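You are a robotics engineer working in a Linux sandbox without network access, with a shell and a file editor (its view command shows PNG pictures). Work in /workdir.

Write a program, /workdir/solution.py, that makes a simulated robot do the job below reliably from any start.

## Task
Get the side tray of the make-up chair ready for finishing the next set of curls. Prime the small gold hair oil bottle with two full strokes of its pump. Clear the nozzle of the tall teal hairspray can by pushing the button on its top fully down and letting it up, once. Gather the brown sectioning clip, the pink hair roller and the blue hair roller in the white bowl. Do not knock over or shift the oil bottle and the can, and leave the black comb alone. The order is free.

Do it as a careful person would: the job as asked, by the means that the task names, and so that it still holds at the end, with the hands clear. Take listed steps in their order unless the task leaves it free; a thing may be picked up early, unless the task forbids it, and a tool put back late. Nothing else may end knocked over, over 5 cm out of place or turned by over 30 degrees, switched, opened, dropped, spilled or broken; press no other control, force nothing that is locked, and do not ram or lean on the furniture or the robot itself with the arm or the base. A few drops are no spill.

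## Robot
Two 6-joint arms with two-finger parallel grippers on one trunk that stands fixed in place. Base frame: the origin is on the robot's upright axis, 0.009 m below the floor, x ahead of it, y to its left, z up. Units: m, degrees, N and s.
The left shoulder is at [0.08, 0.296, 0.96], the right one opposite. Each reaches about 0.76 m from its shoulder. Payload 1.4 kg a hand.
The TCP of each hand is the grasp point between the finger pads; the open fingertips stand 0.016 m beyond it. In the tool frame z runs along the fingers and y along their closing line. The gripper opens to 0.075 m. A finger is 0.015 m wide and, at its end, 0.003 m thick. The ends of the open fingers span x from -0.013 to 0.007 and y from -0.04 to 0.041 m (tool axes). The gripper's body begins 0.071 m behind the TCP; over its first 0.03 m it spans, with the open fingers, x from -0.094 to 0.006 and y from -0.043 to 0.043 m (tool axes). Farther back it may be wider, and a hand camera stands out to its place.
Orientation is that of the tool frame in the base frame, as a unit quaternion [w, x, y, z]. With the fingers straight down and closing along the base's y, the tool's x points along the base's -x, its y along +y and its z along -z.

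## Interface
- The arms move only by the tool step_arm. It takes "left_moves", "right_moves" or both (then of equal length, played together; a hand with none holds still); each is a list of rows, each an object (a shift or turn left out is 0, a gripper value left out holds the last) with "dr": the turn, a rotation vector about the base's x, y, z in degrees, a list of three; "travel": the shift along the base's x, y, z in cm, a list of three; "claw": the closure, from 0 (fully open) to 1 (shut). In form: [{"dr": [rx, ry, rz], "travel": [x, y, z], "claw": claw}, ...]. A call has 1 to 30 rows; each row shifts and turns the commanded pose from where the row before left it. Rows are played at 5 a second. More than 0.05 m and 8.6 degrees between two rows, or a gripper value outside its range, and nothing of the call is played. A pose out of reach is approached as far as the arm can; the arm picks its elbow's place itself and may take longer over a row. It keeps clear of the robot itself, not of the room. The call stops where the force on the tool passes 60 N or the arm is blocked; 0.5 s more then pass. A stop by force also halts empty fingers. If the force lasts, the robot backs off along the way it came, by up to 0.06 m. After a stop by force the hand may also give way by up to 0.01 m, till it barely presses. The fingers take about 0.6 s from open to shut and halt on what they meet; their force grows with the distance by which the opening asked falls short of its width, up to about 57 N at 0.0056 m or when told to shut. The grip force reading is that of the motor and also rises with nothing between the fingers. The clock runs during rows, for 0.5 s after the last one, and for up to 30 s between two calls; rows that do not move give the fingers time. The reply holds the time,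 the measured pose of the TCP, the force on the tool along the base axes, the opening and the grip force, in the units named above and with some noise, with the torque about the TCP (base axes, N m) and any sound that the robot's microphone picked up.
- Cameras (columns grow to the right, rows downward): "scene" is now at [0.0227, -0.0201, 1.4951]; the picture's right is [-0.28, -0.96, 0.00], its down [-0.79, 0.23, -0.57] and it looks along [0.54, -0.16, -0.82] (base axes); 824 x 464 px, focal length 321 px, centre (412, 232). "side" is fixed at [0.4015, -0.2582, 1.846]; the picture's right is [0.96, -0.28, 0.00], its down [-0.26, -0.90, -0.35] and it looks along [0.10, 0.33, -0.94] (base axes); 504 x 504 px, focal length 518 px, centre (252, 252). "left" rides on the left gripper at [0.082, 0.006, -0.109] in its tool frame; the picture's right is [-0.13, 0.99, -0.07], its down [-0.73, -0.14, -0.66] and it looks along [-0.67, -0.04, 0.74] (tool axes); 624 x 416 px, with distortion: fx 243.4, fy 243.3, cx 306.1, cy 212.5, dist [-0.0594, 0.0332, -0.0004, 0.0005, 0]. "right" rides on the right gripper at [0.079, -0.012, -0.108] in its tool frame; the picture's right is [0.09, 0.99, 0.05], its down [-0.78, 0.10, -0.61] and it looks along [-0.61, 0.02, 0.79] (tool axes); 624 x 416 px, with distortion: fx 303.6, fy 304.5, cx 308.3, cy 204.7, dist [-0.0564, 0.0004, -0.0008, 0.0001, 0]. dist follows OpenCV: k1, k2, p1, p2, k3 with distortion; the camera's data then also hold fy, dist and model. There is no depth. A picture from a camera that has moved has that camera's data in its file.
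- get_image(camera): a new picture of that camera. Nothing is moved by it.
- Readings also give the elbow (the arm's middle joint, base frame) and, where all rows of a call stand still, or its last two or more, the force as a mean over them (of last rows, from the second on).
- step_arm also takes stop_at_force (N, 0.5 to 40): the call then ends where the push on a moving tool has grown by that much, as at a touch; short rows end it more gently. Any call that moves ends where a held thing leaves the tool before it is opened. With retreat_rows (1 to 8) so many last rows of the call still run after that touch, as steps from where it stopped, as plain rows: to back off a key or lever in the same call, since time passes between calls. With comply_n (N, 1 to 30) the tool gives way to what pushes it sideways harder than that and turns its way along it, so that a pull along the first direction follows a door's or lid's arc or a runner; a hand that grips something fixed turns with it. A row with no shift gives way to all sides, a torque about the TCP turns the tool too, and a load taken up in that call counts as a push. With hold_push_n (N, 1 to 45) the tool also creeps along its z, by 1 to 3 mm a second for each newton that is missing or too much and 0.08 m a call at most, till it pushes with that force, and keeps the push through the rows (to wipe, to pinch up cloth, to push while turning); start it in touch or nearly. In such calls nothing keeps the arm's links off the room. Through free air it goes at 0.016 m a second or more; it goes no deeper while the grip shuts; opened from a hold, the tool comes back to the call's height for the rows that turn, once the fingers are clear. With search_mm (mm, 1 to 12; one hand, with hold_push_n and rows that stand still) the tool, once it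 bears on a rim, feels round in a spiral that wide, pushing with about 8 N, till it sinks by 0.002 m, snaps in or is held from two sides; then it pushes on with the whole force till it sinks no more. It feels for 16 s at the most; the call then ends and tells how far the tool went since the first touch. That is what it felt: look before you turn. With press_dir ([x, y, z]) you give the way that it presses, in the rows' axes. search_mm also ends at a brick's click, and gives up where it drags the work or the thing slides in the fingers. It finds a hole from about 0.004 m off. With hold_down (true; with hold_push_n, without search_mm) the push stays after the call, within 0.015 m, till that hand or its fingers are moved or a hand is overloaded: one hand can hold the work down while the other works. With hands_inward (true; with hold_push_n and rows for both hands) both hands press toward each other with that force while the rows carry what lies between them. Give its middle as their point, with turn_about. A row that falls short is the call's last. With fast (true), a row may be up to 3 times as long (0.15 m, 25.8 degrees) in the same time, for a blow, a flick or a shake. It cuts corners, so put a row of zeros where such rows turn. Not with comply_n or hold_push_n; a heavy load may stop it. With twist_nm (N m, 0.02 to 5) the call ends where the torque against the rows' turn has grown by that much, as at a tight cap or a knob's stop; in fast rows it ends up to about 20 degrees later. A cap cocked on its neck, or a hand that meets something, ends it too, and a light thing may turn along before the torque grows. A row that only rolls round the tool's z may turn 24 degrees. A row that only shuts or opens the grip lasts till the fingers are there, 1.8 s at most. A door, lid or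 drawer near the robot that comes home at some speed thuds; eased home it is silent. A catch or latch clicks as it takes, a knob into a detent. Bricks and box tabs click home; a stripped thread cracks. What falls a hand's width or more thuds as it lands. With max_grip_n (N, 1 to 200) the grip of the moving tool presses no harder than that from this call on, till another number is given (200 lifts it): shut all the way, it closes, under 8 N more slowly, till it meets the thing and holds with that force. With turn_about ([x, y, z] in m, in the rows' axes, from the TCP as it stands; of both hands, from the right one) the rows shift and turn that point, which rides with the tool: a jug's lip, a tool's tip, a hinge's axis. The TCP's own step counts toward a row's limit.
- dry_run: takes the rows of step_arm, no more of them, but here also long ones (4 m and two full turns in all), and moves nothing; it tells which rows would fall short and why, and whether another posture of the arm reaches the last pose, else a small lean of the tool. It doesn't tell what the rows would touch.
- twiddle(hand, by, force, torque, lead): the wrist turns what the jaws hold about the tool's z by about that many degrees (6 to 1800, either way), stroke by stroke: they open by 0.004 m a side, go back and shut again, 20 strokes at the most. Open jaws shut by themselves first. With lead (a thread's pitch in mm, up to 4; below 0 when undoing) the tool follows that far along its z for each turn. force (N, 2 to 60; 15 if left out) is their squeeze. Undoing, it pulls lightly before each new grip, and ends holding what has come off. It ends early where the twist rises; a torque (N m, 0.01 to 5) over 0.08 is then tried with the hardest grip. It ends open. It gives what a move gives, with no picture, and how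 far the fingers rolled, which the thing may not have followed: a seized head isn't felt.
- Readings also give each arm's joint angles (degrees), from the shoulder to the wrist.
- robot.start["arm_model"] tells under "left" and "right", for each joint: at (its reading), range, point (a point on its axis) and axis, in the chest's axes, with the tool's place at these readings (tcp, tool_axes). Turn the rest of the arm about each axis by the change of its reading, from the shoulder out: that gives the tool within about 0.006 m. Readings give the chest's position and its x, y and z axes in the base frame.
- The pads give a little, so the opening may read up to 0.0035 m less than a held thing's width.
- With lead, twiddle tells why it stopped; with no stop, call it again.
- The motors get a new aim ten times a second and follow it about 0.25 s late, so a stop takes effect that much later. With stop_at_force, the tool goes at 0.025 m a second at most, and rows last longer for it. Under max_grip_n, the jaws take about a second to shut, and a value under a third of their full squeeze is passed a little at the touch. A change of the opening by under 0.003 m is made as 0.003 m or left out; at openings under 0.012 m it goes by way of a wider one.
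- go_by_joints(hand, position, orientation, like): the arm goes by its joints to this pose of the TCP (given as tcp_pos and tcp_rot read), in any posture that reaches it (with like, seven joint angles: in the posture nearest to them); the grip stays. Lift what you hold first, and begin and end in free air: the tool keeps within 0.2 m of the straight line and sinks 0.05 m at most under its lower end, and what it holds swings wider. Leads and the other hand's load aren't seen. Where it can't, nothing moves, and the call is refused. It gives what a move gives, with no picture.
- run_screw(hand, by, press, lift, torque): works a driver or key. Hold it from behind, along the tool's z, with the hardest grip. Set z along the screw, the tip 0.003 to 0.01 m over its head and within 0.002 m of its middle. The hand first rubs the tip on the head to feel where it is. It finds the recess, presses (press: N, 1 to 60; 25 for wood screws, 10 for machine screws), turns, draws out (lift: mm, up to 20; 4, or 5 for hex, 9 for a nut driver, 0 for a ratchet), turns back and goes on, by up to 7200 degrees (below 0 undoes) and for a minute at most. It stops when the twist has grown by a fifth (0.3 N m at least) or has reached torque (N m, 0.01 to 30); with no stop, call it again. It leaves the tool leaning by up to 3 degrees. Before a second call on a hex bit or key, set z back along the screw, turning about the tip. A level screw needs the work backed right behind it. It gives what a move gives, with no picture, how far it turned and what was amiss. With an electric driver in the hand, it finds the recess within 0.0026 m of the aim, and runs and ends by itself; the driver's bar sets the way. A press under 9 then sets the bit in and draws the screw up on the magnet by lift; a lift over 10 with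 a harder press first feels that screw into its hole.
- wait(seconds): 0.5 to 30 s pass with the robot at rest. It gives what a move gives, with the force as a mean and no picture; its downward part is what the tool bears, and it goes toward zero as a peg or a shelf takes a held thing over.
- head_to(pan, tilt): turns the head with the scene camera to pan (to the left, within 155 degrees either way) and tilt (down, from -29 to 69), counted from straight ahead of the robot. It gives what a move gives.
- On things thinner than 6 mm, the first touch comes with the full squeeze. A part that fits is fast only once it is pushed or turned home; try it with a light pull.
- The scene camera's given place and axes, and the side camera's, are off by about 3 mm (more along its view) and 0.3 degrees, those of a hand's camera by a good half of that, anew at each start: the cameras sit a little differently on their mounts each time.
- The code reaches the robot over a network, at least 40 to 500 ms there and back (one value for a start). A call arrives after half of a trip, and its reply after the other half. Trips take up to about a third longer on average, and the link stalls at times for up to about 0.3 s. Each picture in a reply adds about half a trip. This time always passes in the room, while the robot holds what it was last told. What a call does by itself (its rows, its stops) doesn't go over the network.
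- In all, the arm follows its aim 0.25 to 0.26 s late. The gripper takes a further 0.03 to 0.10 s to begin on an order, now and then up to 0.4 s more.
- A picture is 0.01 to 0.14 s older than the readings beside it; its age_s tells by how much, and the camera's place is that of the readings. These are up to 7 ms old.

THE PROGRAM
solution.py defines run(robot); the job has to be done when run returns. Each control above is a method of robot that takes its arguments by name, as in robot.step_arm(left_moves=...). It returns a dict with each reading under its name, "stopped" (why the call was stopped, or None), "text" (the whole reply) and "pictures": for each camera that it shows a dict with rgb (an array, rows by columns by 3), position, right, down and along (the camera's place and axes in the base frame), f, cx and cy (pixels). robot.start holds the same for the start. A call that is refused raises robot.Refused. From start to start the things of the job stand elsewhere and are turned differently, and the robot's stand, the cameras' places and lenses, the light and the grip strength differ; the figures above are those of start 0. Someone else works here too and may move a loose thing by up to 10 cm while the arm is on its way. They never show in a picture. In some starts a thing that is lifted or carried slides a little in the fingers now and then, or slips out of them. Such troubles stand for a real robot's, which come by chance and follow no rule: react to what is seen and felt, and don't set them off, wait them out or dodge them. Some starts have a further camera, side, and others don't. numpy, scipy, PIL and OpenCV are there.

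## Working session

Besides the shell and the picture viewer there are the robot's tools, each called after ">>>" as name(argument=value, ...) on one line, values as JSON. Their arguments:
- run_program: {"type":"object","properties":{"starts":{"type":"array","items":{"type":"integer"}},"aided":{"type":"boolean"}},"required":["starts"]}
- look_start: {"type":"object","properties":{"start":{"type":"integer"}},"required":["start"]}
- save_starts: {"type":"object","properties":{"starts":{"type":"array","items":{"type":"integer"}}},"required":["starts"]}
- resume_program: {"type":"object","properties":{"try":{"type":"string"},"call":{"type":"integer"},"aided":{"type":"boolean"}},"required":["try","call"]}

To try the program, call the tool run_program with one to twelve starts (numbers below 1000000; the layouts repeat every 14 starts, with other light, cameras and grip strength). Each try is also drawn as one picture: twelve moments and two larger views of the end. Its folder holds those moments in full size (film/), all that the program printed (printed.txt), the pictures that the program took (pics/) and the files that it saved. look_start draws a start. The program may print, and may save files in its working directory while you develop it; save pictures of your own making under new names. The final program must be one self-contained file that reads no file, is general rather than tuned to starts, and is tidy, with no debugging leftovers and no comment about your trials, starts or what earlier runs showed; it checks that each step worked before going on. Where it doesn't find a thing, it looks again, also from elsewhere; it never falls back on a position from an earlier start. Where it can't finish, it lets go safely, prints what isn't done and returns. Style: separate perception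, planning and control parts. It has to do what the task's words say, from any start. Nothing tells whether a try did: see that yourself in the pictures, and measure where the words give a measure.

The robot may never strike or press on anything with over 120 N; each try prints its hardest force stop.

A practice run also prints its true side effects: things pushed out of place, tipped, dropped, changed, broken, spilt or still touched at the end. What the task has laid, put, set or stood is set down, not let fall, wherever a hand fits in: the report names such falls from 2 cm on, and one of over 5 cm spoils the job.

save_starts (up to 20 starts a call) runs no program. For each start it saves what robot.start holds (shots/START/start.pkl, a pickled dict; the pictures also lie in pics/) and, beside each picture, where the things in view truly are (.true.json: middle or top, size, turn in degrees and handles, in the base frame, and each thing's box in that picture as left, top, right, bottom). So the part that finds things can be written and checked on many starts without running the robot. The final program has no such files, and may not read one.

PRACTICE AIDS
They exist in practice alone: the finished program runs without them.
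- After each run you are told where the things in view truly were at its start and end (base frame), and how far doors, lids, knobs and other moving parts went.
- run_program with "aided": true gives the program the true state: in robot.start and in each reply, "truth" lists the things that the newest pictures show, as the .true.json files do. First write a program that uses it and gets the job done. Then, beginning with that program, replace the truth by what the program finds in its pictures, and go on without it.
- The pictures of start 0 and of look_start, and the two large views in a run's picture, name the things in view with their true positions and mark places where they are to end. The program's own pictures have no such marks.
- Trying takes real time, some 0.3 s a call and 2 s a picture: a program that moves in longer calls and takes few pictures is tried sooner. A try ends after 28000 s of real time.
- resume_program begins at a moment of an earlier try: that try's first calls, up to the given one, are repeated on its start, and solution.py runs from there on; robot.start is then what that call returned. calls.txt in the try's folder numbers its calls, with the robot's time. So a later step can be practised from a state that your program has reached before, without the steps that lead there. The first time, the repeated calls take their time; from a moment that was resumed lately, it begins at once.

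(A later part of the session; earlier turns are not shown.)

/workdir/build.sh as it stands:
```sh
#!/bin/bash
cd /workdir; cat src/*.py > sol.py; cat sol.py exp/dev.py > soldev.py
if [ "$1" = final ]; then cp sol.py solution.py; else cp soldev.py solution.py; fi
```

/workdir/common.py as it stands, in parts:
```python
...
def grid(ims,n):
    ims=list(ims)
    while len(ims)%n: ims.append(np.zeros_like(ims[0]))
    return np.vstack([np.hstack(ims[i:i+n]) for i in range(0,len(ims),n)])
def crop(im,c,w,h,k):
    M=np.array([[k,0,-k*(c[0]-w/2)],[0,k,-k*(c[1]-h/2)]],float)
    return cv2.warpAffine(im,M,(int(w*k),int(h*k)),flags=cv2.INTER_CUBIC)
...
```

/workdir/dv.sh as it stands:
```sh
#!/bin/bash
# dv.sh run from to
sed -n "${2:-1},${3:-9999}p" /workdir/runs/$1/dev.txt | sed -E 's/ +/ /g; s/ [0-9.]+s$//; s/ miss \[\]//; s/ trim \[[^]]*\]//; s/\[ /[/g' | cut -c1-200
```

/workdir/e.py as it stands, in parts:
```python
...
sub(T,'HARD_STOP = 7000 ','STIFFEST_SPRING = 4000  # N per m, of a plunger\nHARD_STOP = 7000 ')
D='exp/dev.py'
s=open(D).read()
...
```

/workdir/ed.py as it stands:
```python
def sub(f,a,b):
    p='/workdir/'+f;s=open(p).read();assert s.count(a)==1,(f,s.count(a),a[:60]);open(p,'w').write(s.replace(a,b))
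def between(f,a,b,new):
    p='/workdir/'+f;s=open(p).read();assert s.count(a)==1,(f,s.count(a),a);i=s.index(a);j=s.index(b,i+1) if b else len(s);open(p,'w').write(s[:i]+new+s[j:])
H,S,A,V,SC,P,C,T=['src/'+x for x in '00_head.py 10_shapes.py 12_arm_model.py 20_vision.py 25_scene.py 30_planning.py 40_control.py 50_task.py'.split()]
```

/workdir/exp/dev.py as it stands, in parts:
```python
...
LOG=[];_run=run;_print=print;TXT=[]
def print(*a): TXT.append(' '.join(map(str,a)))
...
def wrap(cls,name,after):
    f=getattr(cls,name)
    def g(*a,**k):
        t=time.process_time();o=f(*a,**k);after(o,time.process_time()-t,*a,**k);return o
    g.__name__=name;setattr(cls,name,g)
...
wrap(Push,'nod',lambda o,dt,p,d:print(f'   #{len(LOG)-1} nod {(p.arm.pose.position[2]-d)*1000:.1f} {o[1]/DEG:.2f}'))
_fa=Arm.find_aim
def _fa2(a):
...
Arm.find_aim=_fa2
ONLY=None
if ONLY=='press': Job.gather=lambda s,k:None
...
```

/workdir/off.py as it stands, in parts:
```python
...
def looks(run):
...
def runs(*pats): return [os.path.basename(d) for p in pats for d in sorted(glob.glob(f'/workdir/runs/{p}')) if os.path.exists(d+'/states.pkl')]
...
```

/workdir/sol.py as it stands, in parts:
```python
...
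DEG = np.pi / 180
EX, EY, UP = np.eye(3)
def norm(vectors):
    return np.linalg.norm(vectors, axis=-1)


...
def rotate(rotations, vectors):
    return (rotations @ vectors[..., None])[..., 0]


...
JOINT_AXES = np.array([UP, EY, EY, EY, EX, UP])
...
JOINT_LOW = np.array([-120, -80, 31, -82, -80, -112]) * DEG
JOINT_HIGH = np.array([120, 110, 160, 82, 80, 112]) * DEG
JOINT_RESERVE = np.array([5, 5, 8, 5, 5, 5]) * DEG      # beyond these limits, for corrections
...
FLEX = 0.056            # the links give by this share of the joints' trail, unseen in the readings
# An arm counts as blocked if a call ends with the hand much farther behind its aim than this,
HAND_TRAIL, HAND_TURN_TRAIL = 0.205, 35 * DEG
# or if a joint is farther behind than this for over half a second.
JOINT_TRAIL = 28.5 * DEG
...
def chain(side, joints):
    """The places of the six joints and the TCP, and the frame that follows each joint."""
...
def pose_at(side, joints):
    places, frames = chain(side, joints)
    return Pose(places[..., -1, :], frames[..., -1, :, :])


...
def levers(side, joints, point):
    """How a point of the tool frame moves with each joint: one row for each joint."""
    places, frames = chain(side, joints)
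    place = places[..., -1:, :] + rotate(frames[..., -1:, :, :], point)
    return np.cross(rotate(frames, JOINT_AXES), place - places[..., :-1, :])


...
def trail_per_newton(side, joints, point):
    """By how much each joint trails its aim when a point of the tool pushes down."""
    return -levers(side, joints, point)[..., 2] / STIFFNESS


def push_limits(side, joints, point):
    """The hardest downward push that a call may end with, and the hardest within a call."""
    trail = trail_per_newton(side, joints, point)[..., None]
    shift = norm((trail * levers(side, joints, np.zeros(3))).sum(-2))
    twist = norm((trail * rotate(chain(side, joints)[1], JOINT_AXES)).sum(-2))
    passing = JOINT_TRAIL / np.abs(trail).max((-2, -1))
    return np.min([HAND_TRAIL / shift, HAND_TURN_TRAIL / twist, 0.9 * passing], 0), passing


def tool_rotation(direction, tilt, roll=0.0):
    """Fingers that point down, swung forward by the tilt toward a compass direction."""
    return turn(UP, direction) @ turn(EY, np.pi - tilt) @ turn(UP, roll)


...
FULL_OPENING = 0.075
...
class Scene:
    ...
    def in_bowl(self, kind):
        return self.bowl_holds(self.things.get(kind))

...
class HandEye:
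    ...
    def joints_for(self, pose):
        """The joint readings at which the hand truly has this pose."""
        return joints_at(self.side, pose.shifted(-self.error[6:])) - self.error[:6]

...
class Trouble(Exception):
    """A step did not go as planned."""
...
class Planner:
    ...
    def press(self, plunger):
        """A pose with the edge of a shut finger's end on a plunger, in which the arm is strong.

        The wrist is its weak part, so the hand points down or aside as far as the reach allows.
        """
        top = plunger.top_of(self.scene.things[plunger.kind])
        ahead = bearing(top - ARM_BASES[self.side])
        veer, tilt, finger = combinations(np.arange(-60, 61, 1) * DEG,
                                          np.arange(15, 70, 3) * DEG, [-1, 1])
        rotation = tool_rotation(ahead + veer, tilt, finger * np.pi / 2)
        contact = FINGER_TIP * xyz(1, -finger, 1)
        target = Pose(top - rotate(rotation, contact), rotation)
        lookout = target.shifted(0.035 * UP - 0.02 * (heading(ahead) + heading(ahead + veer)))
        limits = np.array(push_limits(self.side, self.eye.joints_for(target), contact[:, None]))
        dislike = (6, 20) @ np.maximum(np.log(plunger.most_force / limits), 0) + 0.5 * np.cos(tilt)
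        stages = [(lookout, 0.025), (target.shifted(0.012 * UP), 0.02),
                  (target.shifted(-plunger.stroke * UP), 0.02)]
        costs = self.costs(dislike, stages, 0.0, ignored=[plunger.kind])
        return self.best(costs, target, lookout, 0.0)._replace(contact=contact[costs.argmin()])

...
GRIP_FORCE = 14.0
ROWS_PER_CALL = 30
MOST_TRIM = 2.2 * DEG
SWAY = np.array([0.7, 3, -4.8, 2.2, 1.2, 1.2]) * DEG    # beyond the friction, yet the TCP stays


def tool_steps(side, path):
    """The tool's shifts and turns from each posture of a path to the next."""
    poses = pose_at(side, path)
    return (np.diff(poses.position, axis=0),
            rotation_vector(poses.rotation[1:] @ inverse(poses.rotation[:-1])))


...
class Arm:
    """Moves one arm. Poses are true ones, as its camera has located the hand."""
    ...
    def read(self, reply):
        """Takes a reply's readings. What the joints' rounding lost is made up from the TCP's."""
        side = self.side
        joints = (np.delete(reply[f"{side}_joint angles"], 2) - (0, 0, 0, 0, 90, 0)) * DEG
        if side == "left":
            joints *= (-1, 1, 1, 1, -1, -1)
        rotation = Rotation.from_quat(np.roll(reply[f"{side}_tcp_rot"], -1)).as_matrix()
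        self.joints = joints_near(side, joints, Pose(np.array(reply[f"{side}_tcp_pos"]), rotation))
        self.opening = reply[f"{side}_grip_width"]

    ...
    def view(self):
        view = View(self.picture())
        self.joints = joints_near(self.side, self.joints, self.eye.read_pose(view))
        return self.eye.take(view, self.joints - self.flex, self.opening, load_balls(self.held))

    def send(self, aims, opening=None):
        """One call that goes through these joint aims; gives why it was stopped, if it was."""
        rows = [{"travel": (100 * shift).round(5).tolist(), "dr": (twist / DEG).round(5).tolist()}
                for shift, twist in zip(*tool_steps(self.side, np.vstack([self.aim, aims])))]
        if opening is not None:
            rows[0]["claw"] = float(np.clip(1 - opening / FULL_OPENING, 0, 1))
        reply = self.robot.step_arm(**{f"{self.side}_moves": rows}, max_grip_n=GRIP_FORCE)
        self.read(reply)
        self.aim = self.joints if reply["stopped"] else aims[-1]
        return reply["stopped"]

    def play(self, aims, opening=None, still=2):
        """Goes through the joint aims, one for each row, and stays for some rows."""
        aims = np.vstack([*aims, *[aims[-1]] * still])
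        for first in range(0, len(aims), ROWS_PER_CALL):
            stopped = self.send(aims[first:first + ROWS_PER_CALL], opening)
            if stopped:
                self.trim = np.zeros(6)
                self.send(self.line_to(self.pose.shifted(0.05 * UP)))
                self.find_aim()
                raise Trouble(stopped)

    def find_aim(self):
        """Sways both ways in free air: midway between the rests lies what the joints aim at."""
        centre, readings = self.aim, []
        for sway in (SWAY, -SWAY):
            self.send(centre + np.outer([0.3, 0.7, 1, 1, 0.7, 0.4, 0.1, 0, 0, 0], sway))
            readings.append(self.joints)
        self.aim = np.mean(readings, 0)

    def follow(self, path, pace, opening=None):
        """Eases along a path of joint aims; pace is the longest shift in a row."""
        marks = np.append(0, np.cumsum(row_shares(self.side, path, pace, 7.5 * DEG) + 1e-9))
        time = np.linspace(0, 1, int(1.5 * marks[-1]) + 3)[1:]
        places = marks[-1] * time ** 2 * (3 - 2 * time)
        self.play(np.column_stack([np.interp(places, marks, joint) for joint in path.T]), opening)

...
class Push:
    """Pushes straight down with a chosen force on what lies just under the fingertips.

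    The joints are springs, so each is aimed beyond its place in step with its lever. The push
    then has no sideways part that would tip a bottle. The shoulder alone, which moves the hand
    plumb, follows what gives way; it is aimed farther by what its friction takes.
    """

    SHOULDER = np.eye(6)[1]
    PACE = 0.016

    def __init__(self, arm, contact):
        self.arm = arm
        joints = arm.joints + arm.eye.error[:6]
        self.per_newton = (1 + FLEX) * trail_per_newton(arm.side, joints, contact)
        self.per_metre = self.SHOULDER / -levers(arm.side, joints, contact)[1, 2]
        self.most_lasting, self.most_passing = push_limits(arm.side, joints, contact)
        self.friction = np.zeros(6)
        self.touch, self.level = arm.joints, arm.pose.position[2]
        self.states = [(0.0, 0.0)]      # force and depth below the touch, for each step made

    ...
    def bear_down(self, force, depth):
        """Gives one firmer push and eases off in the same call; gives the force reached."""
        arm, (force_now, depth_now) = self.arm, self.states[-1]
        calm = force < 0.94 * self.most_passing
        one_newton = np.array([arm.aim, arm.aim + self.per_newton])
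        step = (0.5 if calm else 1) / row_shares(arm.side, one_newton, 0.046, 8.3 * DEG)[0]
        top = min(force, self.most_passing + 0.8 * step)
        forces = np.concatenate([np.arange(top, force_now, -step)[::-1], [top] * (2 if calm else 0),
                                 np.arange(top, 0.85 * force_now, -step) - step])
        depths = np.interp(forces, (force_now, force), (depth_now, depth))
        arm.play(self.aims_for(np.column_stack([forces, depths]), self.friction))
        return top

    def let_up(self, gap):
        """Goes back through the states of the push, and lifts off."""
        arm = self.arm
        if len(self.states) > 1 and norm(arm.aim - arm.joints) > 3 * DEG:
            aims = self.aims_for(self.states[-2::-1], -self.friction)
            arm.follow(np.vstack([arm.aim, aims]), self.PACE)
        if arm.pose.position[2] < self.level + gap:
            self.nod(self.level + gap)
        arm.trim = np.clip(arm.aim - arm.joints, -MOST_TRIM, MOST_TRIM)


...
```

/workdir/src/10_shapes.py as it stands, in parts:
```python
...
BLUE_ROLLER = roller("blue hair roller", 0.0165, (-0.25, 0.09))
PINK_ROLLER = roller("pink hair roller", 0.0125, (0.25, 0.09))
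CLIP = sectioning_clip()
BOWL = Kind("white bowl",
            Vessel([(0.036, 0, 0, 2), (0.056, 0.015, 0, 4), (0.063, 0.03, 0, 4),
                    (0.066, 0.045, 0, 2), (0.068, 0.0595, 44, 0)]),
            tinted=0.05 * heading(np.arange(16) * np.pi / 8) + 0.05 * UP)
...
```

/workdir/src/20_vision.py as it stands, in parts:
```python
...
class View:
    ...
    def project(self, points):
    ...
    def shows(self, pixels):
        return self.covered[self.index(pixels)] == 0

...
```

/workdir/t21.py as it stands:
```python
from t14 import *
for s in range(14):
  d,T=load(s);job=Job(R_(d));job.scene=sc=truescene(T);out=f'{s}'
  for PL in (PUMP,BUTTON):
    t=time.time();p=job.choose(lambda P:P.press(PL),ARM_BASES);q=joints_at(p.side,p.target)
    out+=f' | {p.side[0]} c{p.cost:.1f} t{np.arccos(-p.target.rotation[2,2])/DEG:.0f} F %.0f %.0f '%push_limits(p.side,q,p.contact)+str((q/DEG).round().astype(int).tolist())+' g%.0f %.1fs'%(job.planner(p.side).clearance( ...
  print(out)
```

```bash
cd /workdir && OMP_NUM_THREADS=1 python t21.py > /tmp/before.txt; python - <<'E'
from ed import *
between(A,'def push_limits','def tool_rotation','''def push_limits(side, joints, offsets, point, reserve=0.0):
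    """Bounds on a downward push, for joints that are off their readings by the offsets.

    They are the hardest push that a call may end with, the hardest that may be held within a
    call, and the one that takes a joint's aim to the end of its range.
    """
    posture = joints + offsets
    trail = trail_per_newton(side, posture, point)
    shift = norm((trail[..., None] * levers(side, posture, np.zeros(3))).sum(-2))
    twist = norm((trail[..., None] * rotate(chain(side, posture)[1], JOINT_AXES)).sum(-2))
    room = np.where(trail > 0, JOINT_HIGH - joints, joints - JOINT_LOW) + reserve
    utmost = 1 / ((1 + FLEX) * np.abs(trail) / np.maximum(room, 0.001)).max(-1)
    passing = JOINT_TRAIL / np.abs(trail).max(-1)
    lasting = np.min([HAND_TRAIL / shift, HAND_TURN_TRAIL / twist, 0.9 * passing], 0)
    return np.minimum([lasting, passing, utmost], utmost)


''')
sub(A,'HAND_TRAIL, HAND_TURN_TRAIL = 0.205, 35 * DEG','HAND_TRAIL, HAND_TURN_TRAIL = 0.188, 31.5 * DEG')
sub(P,'''        limits = np.array(push_limits(self.side, self.eye.joints_for(target), contact[:, None]))
        dislike = (6, 20) @ np.maximum(np.log(plunger.most_force / limits), 0) + 0.5 * np.cos(tilt)
''','''        limits = push_limits(self.side, self.eye.joints_for(target), self.eye.error[:6],
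                             contact[:, None], 0.4 * JOINT_RESERVE)
        lacks = np.maximum(np.log(plunger.most_force / limits), 0)
        dislike = (6, 20, 10) @ lacks + 0.5 * np.cos(tilt)
''')
s=open('t21.py').read().replace("F %.0f %.0f '%push_limits(p.side,q,p.contact)","F %.0f %.0f %.0f '%tuple(push_limits(p.side,q,0.,p.contact,JOINT_RESERVE))");open('t21.py','w').write(s)
E
./build.sh; cut -d'|' -f1,2 /tmp/before.txt; OMP_NUM_THREADS=1 python t21.py
```

```text
0 | r c4.7 t69 F 24 46 [2, 70, 39, 18, -53, 59] g36 0.3s 
1 | r c3.8 t69 F 28 46 [-15, 54, 68, 6, -55, 56] g36 0.2s 
2 | r c12.3 t69 F 20 34 [8, 74, 34, 11, -43, 69] g31 0.3s 
3 | r c1.1 t15 F 43 80 [8, 57, 37, 74, -9, 55] g23 0.3s 
4 | r c0.8 t24 F 46 60 [-21, 48, 52, 68, -21, 30] g32 0.2s 
5 | r c1.7 t15 F 39 78 [21, 56, 37, 73, -5, 70] g27 0.3s 
6 | r c0.8 t27 F 46 56 [-16, 49, 52, 68, -25, 24] g32 0.2s 
7 | r c0.7 t18 F 46 73 [16, 52, 44, 72, -14, 40] g26 0.3s 
8 | r c1.3 t15 F 42 81 [-13, 54, 38, 75, -8, 60] g29 0.2s 
9 | r c0.6 t24 F 52 60 [5, 34, 77, 58, -21, 29] g23 0.3s 
10 | r c2.0 t21 F 37 73 [1, 55, 37, 70, -11, 58] g32 0.3s 
11 | r c3.4 t39 F 29 49 [2, 60, 38, 54, -28, 48] g34 0.3s 
12 | l c3.4 t39 F 29 49 [-34, 59, 38, 55, -29, 48] g31 0.4s 
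13 | r c0.6 t24 F 51 60 [3, 33, 77, 59, -21, 30] g31 0.3s 
0 | r c5.2 t69 F 22 46 98 [2, 70, 39, 18, -53, 59] g36 0.3s | r c3.2 t69 F 17 27 63 [11, 59, 39, 17, -31, 76] g45 0.3s
1 | r c4.3 t69 F 25 46 135 [-15, 54, 68, 6, -55, 56] g36 0.2s | r c1.3 t69 F 23 45 86 [-8, 57, 39, 30, -53, 60] g45 0.2s
2 | r c12.8 t69 F 19 34 83 [8, 74, 34, 11, -43, 69] g31 0.3s | l c7.7 t69 F 14 22 55 [-17, 62, 37, 13, 13, -85] g45 0.1s
3 | r c1.6 t15 F 39 80 84 [8, 57, 37, 74, -9, 55] g23 0.4s | r c0.7 t63 F 26 40 96 [0, 52, 47, 40, -53, 48] g45 0.3s
4 | r c0.8 t18 F 46 73 176 [-19, 54, 40, 77, -16, 30] g28 0.2s | r c0.6 t30 F 26 43 43 [4, 32, 59, 61, 11, -70] g45 0.2s
5 | r c2.3 t18 F 35 64 64 [20, 56, 38, 71, -9, 60] g28 0.4s | r c0.7 t69 F 26 45 112 [14, 47, 60, 23, -56, 55] g45 0.4s
6 | r c0.8 t21 F 46 67 176 [-14, 54, 40, 78, -19, 23] g30 0.2s | r c0.7 t33 F 26 48 48 [12, 32, 61, 58, 16, -64] g45 0.2s
7 | r c0.9 t15 F 44 80 166 [17, 55, 37, 77, -11, 42] g22 0.3s | r c0.6 t42 F 26 50 54 [17, 42, 49, 57, -28, 53] g45 0.4s
8 | r c1.8 t15 F 39 64 64 [-13, 54, 38, 75, -8, 60] g29 0.2s | r c0.7 t42 F 26 49 49 [12, 44, 44, 59, 28, -53] g45 0.2s
9 | r c0.6 t24 F 46 60 213 [5, 34, 77, 58, -21, 29] g23 0.3s | r c0.6 t42 F 26 51 68 [4, 26, 74, 47, -27, 55] g45 0.3s
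10 | r c2.6 t24 F 34 65 65 [0, 56, 37, 68, -16, 51] g33 0.3s | r c0.7 t54 F 26 42 63 [0, 51, 39, 54, -43, 48] g45 0.3s
11 | r c4.0 t39 F 27 49 73 [2, 60, 38, 54, -28, 48] g34 0.3s | r c1.4 t69 F 23 45 88 [2, 58, 40, 28, -53, 60] g45 0.3s
12 | l c3.9 t39 F 27 49 71 [-34, 59, 38, 55, -29, 48] g31 0.3s | l c0.7 t63 F 26 40 86 [0, 53, 41, 45, 53, -48] g36 0.3s
13 | r c0.6 t24 F 46 60 213 [3, 33, 76, 59, -21, 29] g31 0.3s | r c0.6 t42 F 26 50 68 [6, 22, 79, 46, -27, 56] g45 0.4s
```

```bash
cd /workdir && python - <<'E'
from ed import *
sub(C,'''SWAY = np.array([0.7, 3, -4.8, 2.2, 1.2, 1.2]) * DEG    # beyond the friction, yet the TCP stays
''','''SHOULDER = np.eye(6)[1]
''')
s=open(C).read().replace('self.SHOULDER','SHOULDER').replace('    SHOULDER = np.eye(6)[1]\n    PACE','    PACE');open(C,'w').write(s)
sub(C,'''        side = self.side
        joints = (np.delete(reply[f"{side}_joint angles"], 2) - (0, 0, 0, 0, 90, 0)) * DEG
''','''        side = self.side
        self.angles = reply[f"{side}_joint angles"]
        joints = (np.delete(self.angles, 2) - (0, 0, 0, 0, 90, 0)) * DEG
''')
between(C,'    def send(self','    def follow(self','''    def send(self, aims, opening=None):
        """One call that goes through these joint aims."""
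        rows = [{"travel": (100 * shift).round(5).tolist(), "dr": (twist / DEG).round(5).tolist()}
                for shift, twist in zip(*tool_steps(self.side, np.vstack([self.aim, aims])))]
        if opening is not None:
            rows[0]["claw"] = float(np.clip(1 - opening / FULL_OPENING, 0, 1))
        reply = self.robot.step_arm(**{f"{self.side}_moves": rows}, max_grip_n=GRIP_FORCE)
        self.read(reply)
        self.aim = aims[-1]
        if reply["stopped"] or "out of reach" in reply["text"]:
            self.back_off()
            raise Trouble(reply["stopped"] or "a pose was out of reach")

    def back_off(self):
        """Raises the hand to a pose that is given outright, so that its aim is known again."""
        aim = np.clip(self.joints - 6 * DEG * SHOULDER, JOINT_LOW, JOINT_HIGH)
        pose = pose_at(self.side, aim)
        self.aim, self.trim = self.joints, np.zeros(6)
        self.read(self.robot.go_by_joints(
            hand=self.side, position=pose.position.tolist(), like=list(self.angles),
            orientation=np.roll(Rotation.from_matrix(pose.rotation).as_quat(), 1).tolist()))
        self.aim = aim

    def play(self, aims, opening=None, still=2):
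        """Goes through the joint aims, one for each row, and stays for some rows."""
        aims = np.vstack([*aims, *[aims[-1]] * still])
        for first in range(0, len(aims), ROWS_PER_CALL):
            self.send(aims[first:first + ROWS_PER_CALL], opening)

''')
sub(C,'''        self.most_lasting, self.most_passing = push_limits(arm.side, joints, contact)
''','''        self.most_lasting, self.most_passing, self.utmost = push_limits(
            arm.side, arm.joints, arm.eye.error[:6], contact, 0.9 * JOINT_RESERVE)
''')
sub(C,'calm = force < 0.94 * self.most_passing','calm = force < 0.9 * self.most_passing')
sub(C,'top = min(force, self.most_passing + 0.8 * step)','top = min(force, self.most_passing + 0.8 * step, self.utmost)')
sub(C,'''        if len(self.states) > 1 and norm(arm.aim - arm.joints) > 3 * DEG:
''','''        if len(self.states) > 1 and arm.pose.position[2] < self.level + gap:
''')
between('exp/dev.py','_fa=Arm.find_aim','ONLY=None',"wrap(Arm,'back_off',lambda o,dt,a:print(f'   #{len(LOG)-1} back_off'))\n")
E
grep -n "opening" runs/028_start31/dev.txt | sed -n 5,9p | cut -c1-100
```

```text
111:   #128 opening 0.036 -> 0.036 0.0 [0.579, 0.012, 0.777]
127:   #146 opening 0.000 -> 0.0139 14.2 [0.633, 0.152, 0.766]
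133:   #158 opening 0.020 -> 0.0201 0.0 [0.577, -0.005, 0.783]
```

```bash
cd /workdir && sed -n '/^def match_score/,$p' src/20_vision.py; grep -n "SCORE" src/20_vision.py src/00_head.py
```

```text
def match_score(view, thing, others=(), slack=1, least_share=0.5):
    edges = edge_score(view, thing, others, slack, least_share)[0]
    return edges ** 0.65 * (0.1 + 0.9 * tint_score(view, thing, others)) ** 0.35


Fit = namedtuple("Fit", "values covariance support")


def fit_outlines(arrange, covariance, widths, first=None, others=()):
    """Finds the values for which the outlines lie best on the picture's edges.

    arrange(values) gives the view and the things for some values, which are expected
    around zero with the given covariance. Edges attract over the given widths in turn.
    """
    root = np.linalg.cholesky(covariance)
    identity = np.eye(len(root))
    state = np.zeros(len(root)) if first is None else np.linalg.solve(root, first)
    information, support = identity, 0.0
    for width in widths:
        view, things = arrange(root @ state)
        traces = [traced(view, thing, [*things, *others]) for thing in things]
        own = [points[shown] for points, _, _, _, shown in traces]
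        normals = np.vstack([normals[shown] for _, _, normals, _, shown in traces])
        if len(normals) < 8:
            break

        def pixels_for(trial):
            moved_view, moved = arrange(root @ trial)
            return moved_view.project(np.vstack([t.to_base(p) for t, p in zip(moved, own)]))

        pixels = pixels_for(state)
        slopes = np.stack([dot(pixels_for(state + 0.01 * e) - pixels, normals) / 0.01
                           for e in identity], 1)
        lines = np.repeat([thing.kind.bright_line for thing in things], [len(p) for p in own])
        distances, clarity = view.edges_across(pixels, normals, int(3 * width + 2), lines)
        step = np.zeros(len(state))
        for _ in range(8):
            pull = clarity * np.exp(-0.5 * ((distances - (slopes @ step)[:, None]) / width) ** 2)
            total = pull.sum(1)
            goal = dot(pull, distances) / (total + 1e-9)
            trust = total / (total + 0.15) / (2 * width ** 2)
            information = slopes.T @ (slopes * trust[:, None]) + identity
            step = np.linalg.solve(information, slopes.T @ (trust * goal) - state)
        state = state + step
        support = np.minimum(total, 1).sum() - 0.5 * state @ state
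    return Fit(root @ state, root @ np.linalg.inv(information) @ root.T, support)


def spread(*deviations):
    return np.diag(np.square(deviations))


def refine(view, thing, others=(), height_doubt=1e-5):
    """The thing moved so that its outline fits the picture closely."""
    fit = fit_outlines(lambda change: (view, [thing.changed(change)]),
                       spread(0.006, 0.006, height_doubt, 0.15, 1e-5), (2, 1.4, 1, 0.8),
                       others=others)
    return thing.changed(fit.values)


def distinct_best(scores, places, apart, count):
    """Indices of the highest scores whose places lie at least so far apart."""
    scores, chosen = scores.astype(float), []
    while len(chosen) < count and np.isfinite(scores).any():
        chosen.append(int(scores.argmax()))
        scores[norm(places - places[chosen[-1]]) < apart] = -np.inf
    return chosen


def free_poses(kind, tray, others):
    """The places on the tray and in the bowl where a thing could be, each with a yaw."""
    x, y = combinations(*(np.arange(0.01 - half, half - 0.008, 0.005) for half in TRAY_HALF))
    places = tray.to_base(xyz(x, y, kind.lift))
    for other in others:
        if other.kind is BOWL:
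            radii = norm((places - other.position)[:, :2])
            inside = places[(radii < 0.035) & (kind in LOOSE)]
            places = np.vstack([places[radii > 0.055], inside + 0.008 * UP, inside + 0.025 * UP])
    for a, b, radius in (rod for other in others for rod in other.rods()):
        places = places[segment_distance(places, a, b) > radius]
    index, yaws = combinations(np.arange(len(places)), kind.yaws)
    ends = np.array([(0, 0, 0), *(end for rod in kind.rods for end in rod[:2])])
    ends = tray.to_own(Thing(kind, places[index], yaws).to_base(ends))
    within = (np.abs(ends[..., :2]) < TRAY_HALF - 0.004).all((1, 2))
    return places[index[within]], yaws[within]


def search_tray(view, kind, tray, others, near=None):
    """Tries every free pose, or those near a place; gives the best match and its score."""
    places, yaws = free_poses(kind, tray, others)
    rest = view.without([other for other in others if other.kind is not BOWL])
    worthwhile = np.full(len(places), True) if near is None else norm(places - near) < 0.04
    if kind is CLIP:
        worthwhile &= view.shows(view.project(places))
    if not worthwhile.any():
        return None, 0.0
    places, yaws = places[worthwhile], yaws[worthwhile]
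    slack = int(np.clip(round(0.0025 * view.focal[0] / (view.eye[2] - tray.position[2])), 1, 4))
    scores = np.concatenate([
        match_score(rest, Thing(kind, places[batch], yaws[batch]), (), slack, kind.telling_share)
        for batch in np.array_split(np.arange(len(yaws)), len(yaws) // 5000 + 1)])
    poses = np.hstack([places, 0.02 * heading(yaws)])
    raised = places[:, 2] > tray.position[2] + kind.lift + 0.002
    found = [refine(view, Thing(kind, places[i], yaws[i]), others, 0.006 if raised[i] else 1e-5)
             for i in distinct_best(scores, poses, 0.009, 8)]
    scores = [match_score(view, thing, others, 1, kind.telling_share) for thing in found]
    return found[int(np.argmax(scores))], max(scores)


def rim_candidates(view):
    """Places where bright lines, seen as from above, run like the tray's rim."""
    cell, corner, size = 0.005, np.array([-0.1, -0.9]), 115
    light = view.tone.mean(-1)
    lines = saturate(np.maximum(light - cv2.GaussianBlur(light, (0, 0), 2), 0) / 2)
    x, y = np.meshgrid(corner[0] + np.arange(520) * cell / 2, corner[1] + np.arange(720) * cell / 2)
    yaws = np.arange(0, 180, 2) * DEG
    stencils = np.zeros((len(yaws), size, size), np.float32)
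    for stencil, yaw in zip(stencils, yaws):
        rim = (TRAY.shape.points @ turn(UP, yaw).T)[:, :2] / cell + size // 2
        cv2.polylines(stencil, [np.rint(rim).astype(np.int32)], True, 1)
        stencil /= stencil.sum()
    found = []
    for height in TRAY_HEIGHTS:
        pixels = view.project(xyz(x, y, height + TRAY_WALL))
        plan = cv2.GaussianBlur(sample(lines, pixels) * view.shows(pixels), (0, 0), 1.5)[::2, ::2]
        plan = plan - cv2.GaussianBlur(plan, (0, 0), 3)
        for stencil, yaw in zip(stencils, yaws):
            _, score, _, at = cv2.minMaxLoc(cv2.matchTemplate(plan, stencil, cv2.TM_CCORR))
            found.append((score, *(corner + (np.array(at) + size // 2) * cell), height, yaw))
    found = np.array(found)
    return [Thing(TRAY, found[i, 1:4], found[i, 4])
            for i in distinct_best(found[:, 0], found[:, 1:4], 0.015, 5)]


def chair_score(view, tray):
    """How well the chair's armrest and back post show where this tray implies them."""
    scores = []
    for a, b, radius in tray.rods()[:2]:
        points, tangents = along_lines([a, b], 0.01)
        for side in (-radius, radius):
            edge = points + side * unit(np.cross(tangents, view.eye - points))
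            scores.append(view.edge_at(*view.project_lines(edge, edge + 1e-4 * tangents), 3).mean())
    return np.mean(scores)


def find_tray(view):
    """The tray, with its y axis toward the chair, or None."""
    doubt = spread(0.02, 0.02, 0.02, 0.05, 1e-5)
    fits = [(fit_outlines(lambda change: (view, [guess.changed(change)]), doubt,
                          (2.5, 1.8, 1.2, 0.8, 0.6)), guess) for guess in rim_candidates(view)]
    fit, guess = max(fits, key=lambda pair: pair[0].support)
    if fit.support < 0.35 * len(TRAY.shape.points):
        return None
    tray = guess.changed(fit.values)
    return max((tray, replace(tray, yaw=tray.yaw - np.pi)),
               key=lambda way: chair_score(view, way) + 0.2 * (way.to_own(view.eye)[1] < 0))


src/20_vision.py:7:SEEN_SCORE = 0.5        # from this score on, a thing counts as seen where it was expected
src/20_vision.py:8:SURE_SCORE = 0.62       # and from this one on, as found at a new place
src/20_vision.py:9:HUNCH_SCORE = 0.42      # a weaker match is worth a closer look if no better one turns up
```

```bash
cd /workdir && ./dv.sh 028_start31 133 160 | sed -E 's/err \[[^]]*\] \[[^]]*\]//' ; sed -n '/^def edge_score/,/^def match_score/p' src/20_vision.py
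```

```text
 #158 opening 0.020 -> 0.0201 0.0 [0.577, -0.005, 0.783]
 #160 look l t=288  can 0.68/0.4 bot 0.80/1.0 bowl 0.90/0.5 blue 0.27/0.3 pink 0.28/0.4 clip 0.23/0.8 tray 0.67/0.3 miss ['clip']
 search clip 0.43 at [0.722 -0.041 0.769] 87 true ([0.577, -0.005, 0.783], 2.0)
plan left cost 0.51 at [0.518 0.021 0.929] tilt 21 q [-27. 52. 42. 63. 6. -34.]
 #162 look l t=294  can 0.81/0.6 bot 0.84/1.0 bowl 0.98/1.0 blue 0.63/0.8 pink 0.66/1.0 clip 0.27/1.0 tray 0.97/0.6 miss ['clip']
 search clip 0.49 at [0.717 -0.034 0.769] 271 true ([0.577, -0.005, 0.783], 2.0)
plan left cost 0.47 at [0.514 0.061 0.929] tilt 21 q [-23. 44. 56. 57. 7. -31.]
 #164 look l t=299  can 0.77/1.0 bot 0.85/1.0 bowl 0.95/1.0 blue 0.59/0.7 pink 0.66/1.0 clip 0.40/0.9 tray 0.97/0.7 miss ['clip']
 search clip 0.51 at [0.718 -0.016 0.769] 291 true ([0.577, -0.005, 0.783], 2.0)
plan left cost 0.39 at [0.507 0.146 0.935] tilt 15 q [-19. 41. 58. 65. -4. -22.]
 #166 look l t=305  can 0.61/0.4 bot 0.41/0.3 bowl 0.85/0.9 blue 0.56/0.6 pink 0.67/0.9 clip 0.33/1.0 tray 0.97/0.6 miss ['clip']
 search clip 0.58 at [0.712 0.152 0.769] 279 true ([0.577, -0.005, 0.783], 2.0)
plan left cost 0.74 at [0.522 -0.027 0.912] tilt 33 q [-28. 48. 58. 42. 17. -40.]
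 #168 look l t=312  can 0.85/0.6 bot 0.84/1.0 bowl 0.98/0.9 blue 0.61/0.7 pink 0.68/0.8 clip 0.27/1.0 tray 0.70/0.4 miss ['clip']
 search clip 0.46 at [0.717 -0.066 0.769] 283 true ([0.577, -0.005, 0.783], 2.0)
gather: the brown sectioning clip did not stay in the bowl
plan left cost 28.76 at [0.71 0.141 0.783] tilt 54 q [-7. 78. 36. 22. 39. 52.]
 #171 look l t=322  can 0.32/0.2 bot 0.77/0.8 bowl 0.86/1.0 blue 0.30/0.2 pink 0.36/0.3 clip 0.41/0.5 tray 0.71/0.4
plan left cost 0.61 at [0.509 0.126 0.935] tilt 15 q [-21. 44. 53. 67. -4. -24.]
 #173 look l t=328  can 0.63/0.4 bot 0.51/0.3 bowl 0.85/0.9 blue 0.52/0.7 pink 0.65/1.0 clip 0.75/1.0 tray 0.96/0.6
 search clip 0.56 at [0.711 0.165 0.769] 278 true ([0.577, -0.005, 0.783], 2.0)
plan left cost 30.50 at [0.711 0.136 0.783] tilt 54 q [-8. 77. 39. 20. 38. 51.]
 #175 look l t=334  can 0.29/0.2 bot 0.79/0.8 bowl 0.84/1.0 blue 0.15/0.2 pink 0.35/0.2 clip 0.52/0.6 tray 0.65/0.3
 search clip 0.32 at [0.716 0.104 0.769] 268 true ([0.577, -0.005, 0.783], 2.0)
plan left cost 26.78 at [0.702 0.154 0.785] tilt 49 q [-6. 75. 38. 29. 37. 69.]
 #177 look l t=339  bowl 0.90/0.8 blue 0.43/0.3 pink 0.44/0.4 clip 0.59/0.7 tray 0.87/0.5
 search clip 0.35 at [0.719 0.111 0.769] 269 true ([0.577, -0.005, 0.783], 2.0)
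plan left cost 26.02 at [0.71 0.143 0.785] tilt 49 q [-10. 71. 48. 15. 26. 53.]
def edge_score(view, thing, others=(), slack=1, least_share=0.5):
    """How much of the outline lies on edges, and the share of it that is in view."""
    _, pixels, normals, visible, shown = traced(view, thing, others)
    found = (view.edge_at(pixels, normals, slack) * shown).sum(-1)
    count, full = shown.sum(-1), visible.sum(-1)
    return found / np.maximum(count, least_share * full), count / full


def tint_score(view, thing, others=()):
    points = thing.to_base(thing.kind.tinted)
    pixels = view.project(points)
    shown = view.shows(pixels) & ~screened(view, points, thing, others)
    found = (view.tinted(pixels, thing.kind.tint) * shown).sum(-1)
    return found / np.maximum(shown.sum(-1), 0.4 * shown.shape[-1])


def match_score(view, thing, others=(), slack=1, least_share=0.5):
```

```bash
cd /workdir && cat off.py; cat > inb.py <<'E'
from off import *
import sys
ims=[]
for run,idx in [('028_start31',(160,162,164,166))]:
    for i,view,sc,*_ in looks(run):
        if i in idx:
            c=view.project(sc.things[BOWL].position[None]+.02*UP)[0]
            ims.append(crop(view.rgb[:,:,::-1].astype(np.uint8),c,190,190,2));ims.append(crop(cv2.imread(f'runs/{run}/o_{i:03d}.jpg'),c,190,190,2))
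cv2.imwrite('v/a.png',grid(ims[::2]+ims[1::2],4))
E
OMP_NUM_THREADS=1 python inb.py; sed -n '/^CLIP = /,/^[A-Z]* = .*$/p' src/10_shapes.py; grep -n "def tinted" -A16 src/20_vision.py; grep -n "def balance" -A16 src/20_vision.py
```

```text
import sys,pickle,glob,time
from sol import *
from common import cliptrue
np.set_printoptions(suppress=True,linewidth=220)
K={'can':CAN,'bot':BOTTLE,'bowl':BOWL,'blue':BLUE_ROLLER,'pink':PINK_ROLLER,'clip':CLIP,'tray':TRAY};SH={v:k for k,v in K.items()}
TN={CAN:'teal hairspray button',BOTTLE:'hair oil bottle',BOWL:'tint bowl',BLUE_ROLLER:'medium hair roller',PINK_ROLLER:'small hair roller',CLIP:'sectioning clip'}
def undump(d):
    e=HandEye.__new__(HandEye)
    for k,v in d['eye'].items(): setattr(e,k,Pose(*v) if 'mount' in k else v)
    th={K[k]:Thing(K[k],*v[:3]) for k,v in d['things'].items()}
    s=Scene(th.pop(TRAY));s.things=th;s.doubts={K[k]:v[3] for k,v in d['things'].items()};s.missing={K[k] for k in d['missing']}
    return e,s
def looks(run):
    d=glob.glob(f'/workdir/runs/{run}')[0]
    L=pickle.load(open(d+'/log.pkl','rb'));S={s[0]:s for s in pickle.load(open(d+'/states.pkl','rb'))};T={}
    for i,(n,k,o) in enumerate(L):
        T.update({t['name']:t for t in o.get('truth',[])})
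        if i in S:
            e,s=undump(S[i][3]);v=View(o['pictures'][e.side]);v.covered=np.unpackbits(S[i][1])[:v.covered.size].reshape(v.covered.shape)
            v=v.placed(*e.camera());v.balance(s.tray)
            yield i,v,e,s,dict(T),S[i][2]
def runs(*pats): return [os.path.basename(d) for p in pats for d in sorted(glob.glob(f'/workdir/runs/{p}')) if os.path.exists(d+'/states.pkl')]
import os
CLIP = sectioning_clip()
BOWL = Kind("white bowl",
98:    def tinted(self, pixels, tint):
99-        """How far these pixels have the tint, from 0 to 1. No tint stands for white."""
100-        chroma = sample(self.chroma, pixels) - self.grey
101-        if tint is None:
102-            light = ramp(sample(self.brightness, pixels) - self.dark, 0.1, 0.5)
103-            return light * ramp(norm(chroma), 0.35, 0.2)
104-        tint = np.array(tint)
105-        strength = ramp(chroma @ tint / (tint @ tint), 0.15, 0.8)
106-        return strength * ramp(unit(chroma) @ unit(tint), 0.65, 0.88)
107-
108-    def edge_map(self, slack):
109-        """For each direction, how clear an edge there is within slack pixels."""
110-        if slack not in self.edge_maps:
111-            tone = cv2.GaussianBlur(self.tone, (0, 0), 0.3 + 0.2 * slack)
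112-            across, down = (cv2.Sobel(tone, -1, *order, scale=1 / 8) for order in ((1, 0), (0, 1)))
113-            xx, xy, yy = dot(across, across), dot(across, down), dot(down, down)
114-            disc = cv2.getStructuringElement(cv2.MORPH_ELLIPSE, (2 * slack + 1,) * 2)
89:    def balance(self, tray):
90-        """Takes the tray's floor as the measure of grey and of dark."""
91-        x, y = combinations(np.linspace(-0.9, 0.9, 40), np.linspace(-0.85, 0.85, 20))
92-        pixels = self.project(tray.to_base(xyz(x * TRAY_HALF[0], y * TRAY_HALF[1], 0)))
93-        pixels = pixels[self.shows(pixels) & (sample(self.rgb, pixels).max(-1) < 225)]
94-        if len(pixels) > 60:
95-            self.grey = np.median(sample(self.chroma, pixels), 0)
96-            self.dark = np.percentile(sample(self.brightness, pixels), 30)
97-
98-    def tinted(self, pixels, tint):
99-        """How far these pixels have the tint, from 0 to 1. No tint stands for white."""
100-        chroma = sample(self.chroma, pixels) - self.grey
101-        if tint is None:
102-            light = ramp(sample(self.brightness, pixels) - self.dark, 0.1, 0.5)
103-            return light * ramp(norm(chroma), 0.35, 0.2)
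104-        tint = np.array(tint)
105-        strength = ramp(chroma @ tint / (tint @ tint), 0.15, 0.8)Traceback (most recent call last):
  File "/workdir/inb.py", line 7, in <module>
    c=view.project(sc.things[BOWL].position[None]+.02*UP)[0]
                   ^^^^^^^^^
AttributeError: 'HandEye' object has no attribute 'things'
```

View /workdir/v/a.png

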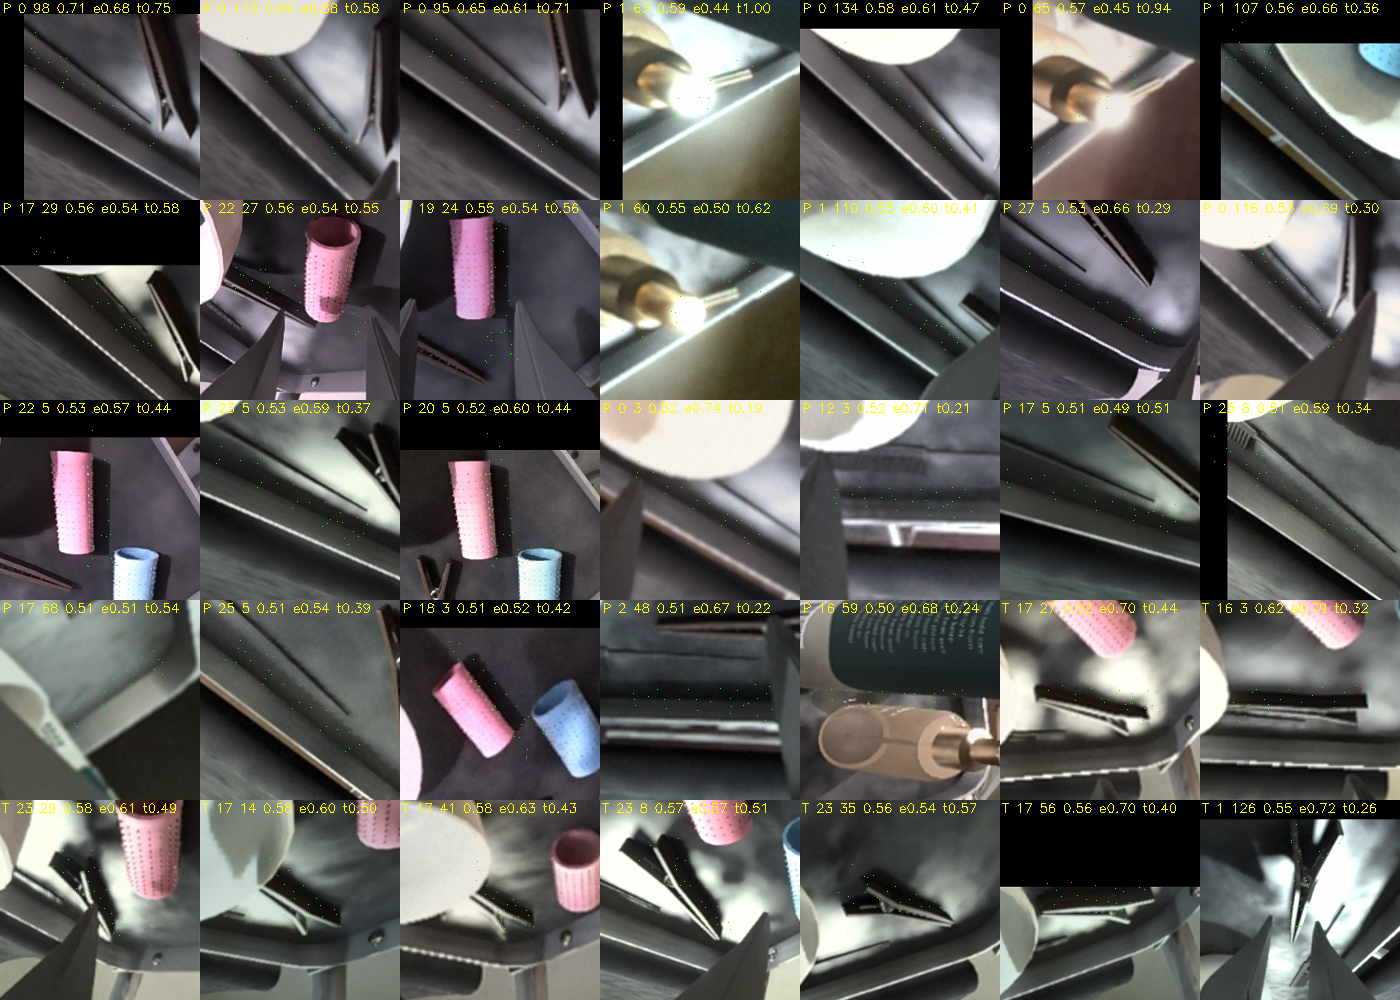

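```bash
cd /workdir && cat > inb.py <<'E'
from off import *
from common import crop,grid
import sys
data=[]
for run in runs('027*','028*','021*','025*'):
    n=[0,0]
    for i,view,e,sc,T,_ in looks(run):
        if BOWL not in sc.things or 'sectioning clip' not in T: continue
        b=sc.things[BOWL];px=view.project(b.position[None]+.03*UP)
        if not view.shows(px)[0]: continue
        inb=norm(np.array(T['sectioning clip']['centre'])[:2]-b.position[:2])<.04 and T['sectioning clip']['centre'][2]<b.position[2]+.07 and CLIP in sc.things
        full=sum(sc.in_bowl(k) for k in (BLUE_ROLLER,PINK_ROLLER))
        if CLIP not in sc.things and 'miss' and CLIP not in sc.missing: continue
        if (inb or full) and n[int(inb)]<4:
            n[int(inb)]+=1;data.append((run,i,inb))
pickle.dump(data,open('inb.pkl','wb'));print(len(data),sum(d[2] for d in data))
ims=[]
for run in runs('027*','028*'):
    want=[d[1] for d in data if d[0]==run and d[2]][:2]
    for i,view,e,sc,T,_ in looks(run):
        if i in want:
            c=view.project(sc.things[BOWL].position[None]+.03*UP)[0];s=view.focal[0]*.14/norm(view.eye-sc.things[BOWL].position)*1.15
            im=crop(view.rgb[:,:,::-1].astype(np.uint8),c,s,s,200.4/s);cv2.putText(im,f'{run[9:]} {i}',(2,12),0,.45,(0,0,255));ims.append(im)
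cv2.imwrite('v/a.png',grid(ims,8))
E
OMP_NUM_THREADS=1 python inb.py; sed -n '/^def sectioning_clip/,/^[A-Z]/p' src/10_shapes.py; sed -n '/^class View/,/def placed/p' src/20_vision.py
```

```text
123 44
def sectioning_clip():
    half = [(-0.0535, -0.0028), (0.019, -0.0065), (0.0525, -0.0135), (0.0535, -0.0105),
            (0.024, -0.004)]
    shape = Prism(half + [(x, -y) for x, y in reversed(half)], 0.012, 0.008)
    plate = along_lines([(-0.05, 0.001, 0.006), (0.019, 0.005, 0.006), (0.052, 0.012, 0.006)],
                        0.008)[0]
    rods = (((-0.048, 0, 0), (0.02, 0, 0), 0.0065), ((0.02, 0, 0), (0.049, 0.008, 0), 0.0065),
            ((0.02, 0, 0), (0.049, -0.008, 0), 0.0065))
    return Kind("brown sectioning clip", shape, (0.12, -0.05),
                np.vstack([plate, plate * (1, -1, 1)]), rods, lift=0.0065,
                yaws=tuple(np.arange(0, 360, 6) * DEG), width=0.011, telling_share=0.85)


TRAY = Kind("tray", tray_rim(), rods=CHAIR_RODS, bright_line=True)
class View:
    """A picture with its camera. Pixels that show the robot are marked as covered."""

    def __init__(self, picture):
        self.rgb = np.asarray(picture["rgb"], np.float32)
        self.eye = np.array(picture["position"], float)
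        axes = np.array([picture["right"], picture["down"], picture["along"]], float).T
        self.axes = Rotation.from_matrix(axes).as_matrix()
        self.focal = np.array([picture["f"], picture.get("fy", picture["f"])])
        self.centre = np.array([picture["cx"], picture["cy"]]) - 0.5
        self.distortion = np.array(picture.get("dist", np.zeros(5)), float)
        self.tone = cv2.GaussianBlur(np.log(self.rgb + 30), (0, 0), 0.7)
        colour = np.log(cv2.GaussianBlur(self.rgb, (0, 0), 0.8) + 10)
        self.chroma = np.ascontiguousarray(colour[..., ::2] - colour[..., 1:2])
        self.brightness = colour.mean(-1)
        self.grey, self.dark = np.zeros(2), float(np.median(self.brightness))
        self.covered = np.ones(self.rgb.shape[:2], np.uint8)
        self.covered[3:-3, 3:-3] = 0
        self.edge_maps = {}

    def project(self, points):
        local = (points - self.eye) @ self.axes
        depth = np.maximum(local[..., 2], 1e-4)
        x, y = np.clip(local[..., 0] / depth, -3, 3), np.clip(local[..., 1] / depth, -3, 3)
        k1, k2, p1, p2, k3 = self.distortion
        square = np.minimum(x * x + y * y, 3)
        gain = 1 + square * (k1 + square * (k2 + square * k3))
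        bent = [x * gain + 2 * p1 * x * y + p2 * (square + 2 * x * x),
                y * gain + 2 * p2 * x * y + p1 * (square + 2 * y * y)]
        return np.stack(bent, -1) * self.focal + self.centre

    def project_lines(self, points, ahead):
        """The pixels of points on lines, and the lines' normals in the picture."""
        pixels = self.project(points)
        return pixels, unit(self.project(ahead) - pixels)[..., ::-1] * (1, -1)

    def placed(self, eye, axes):
```

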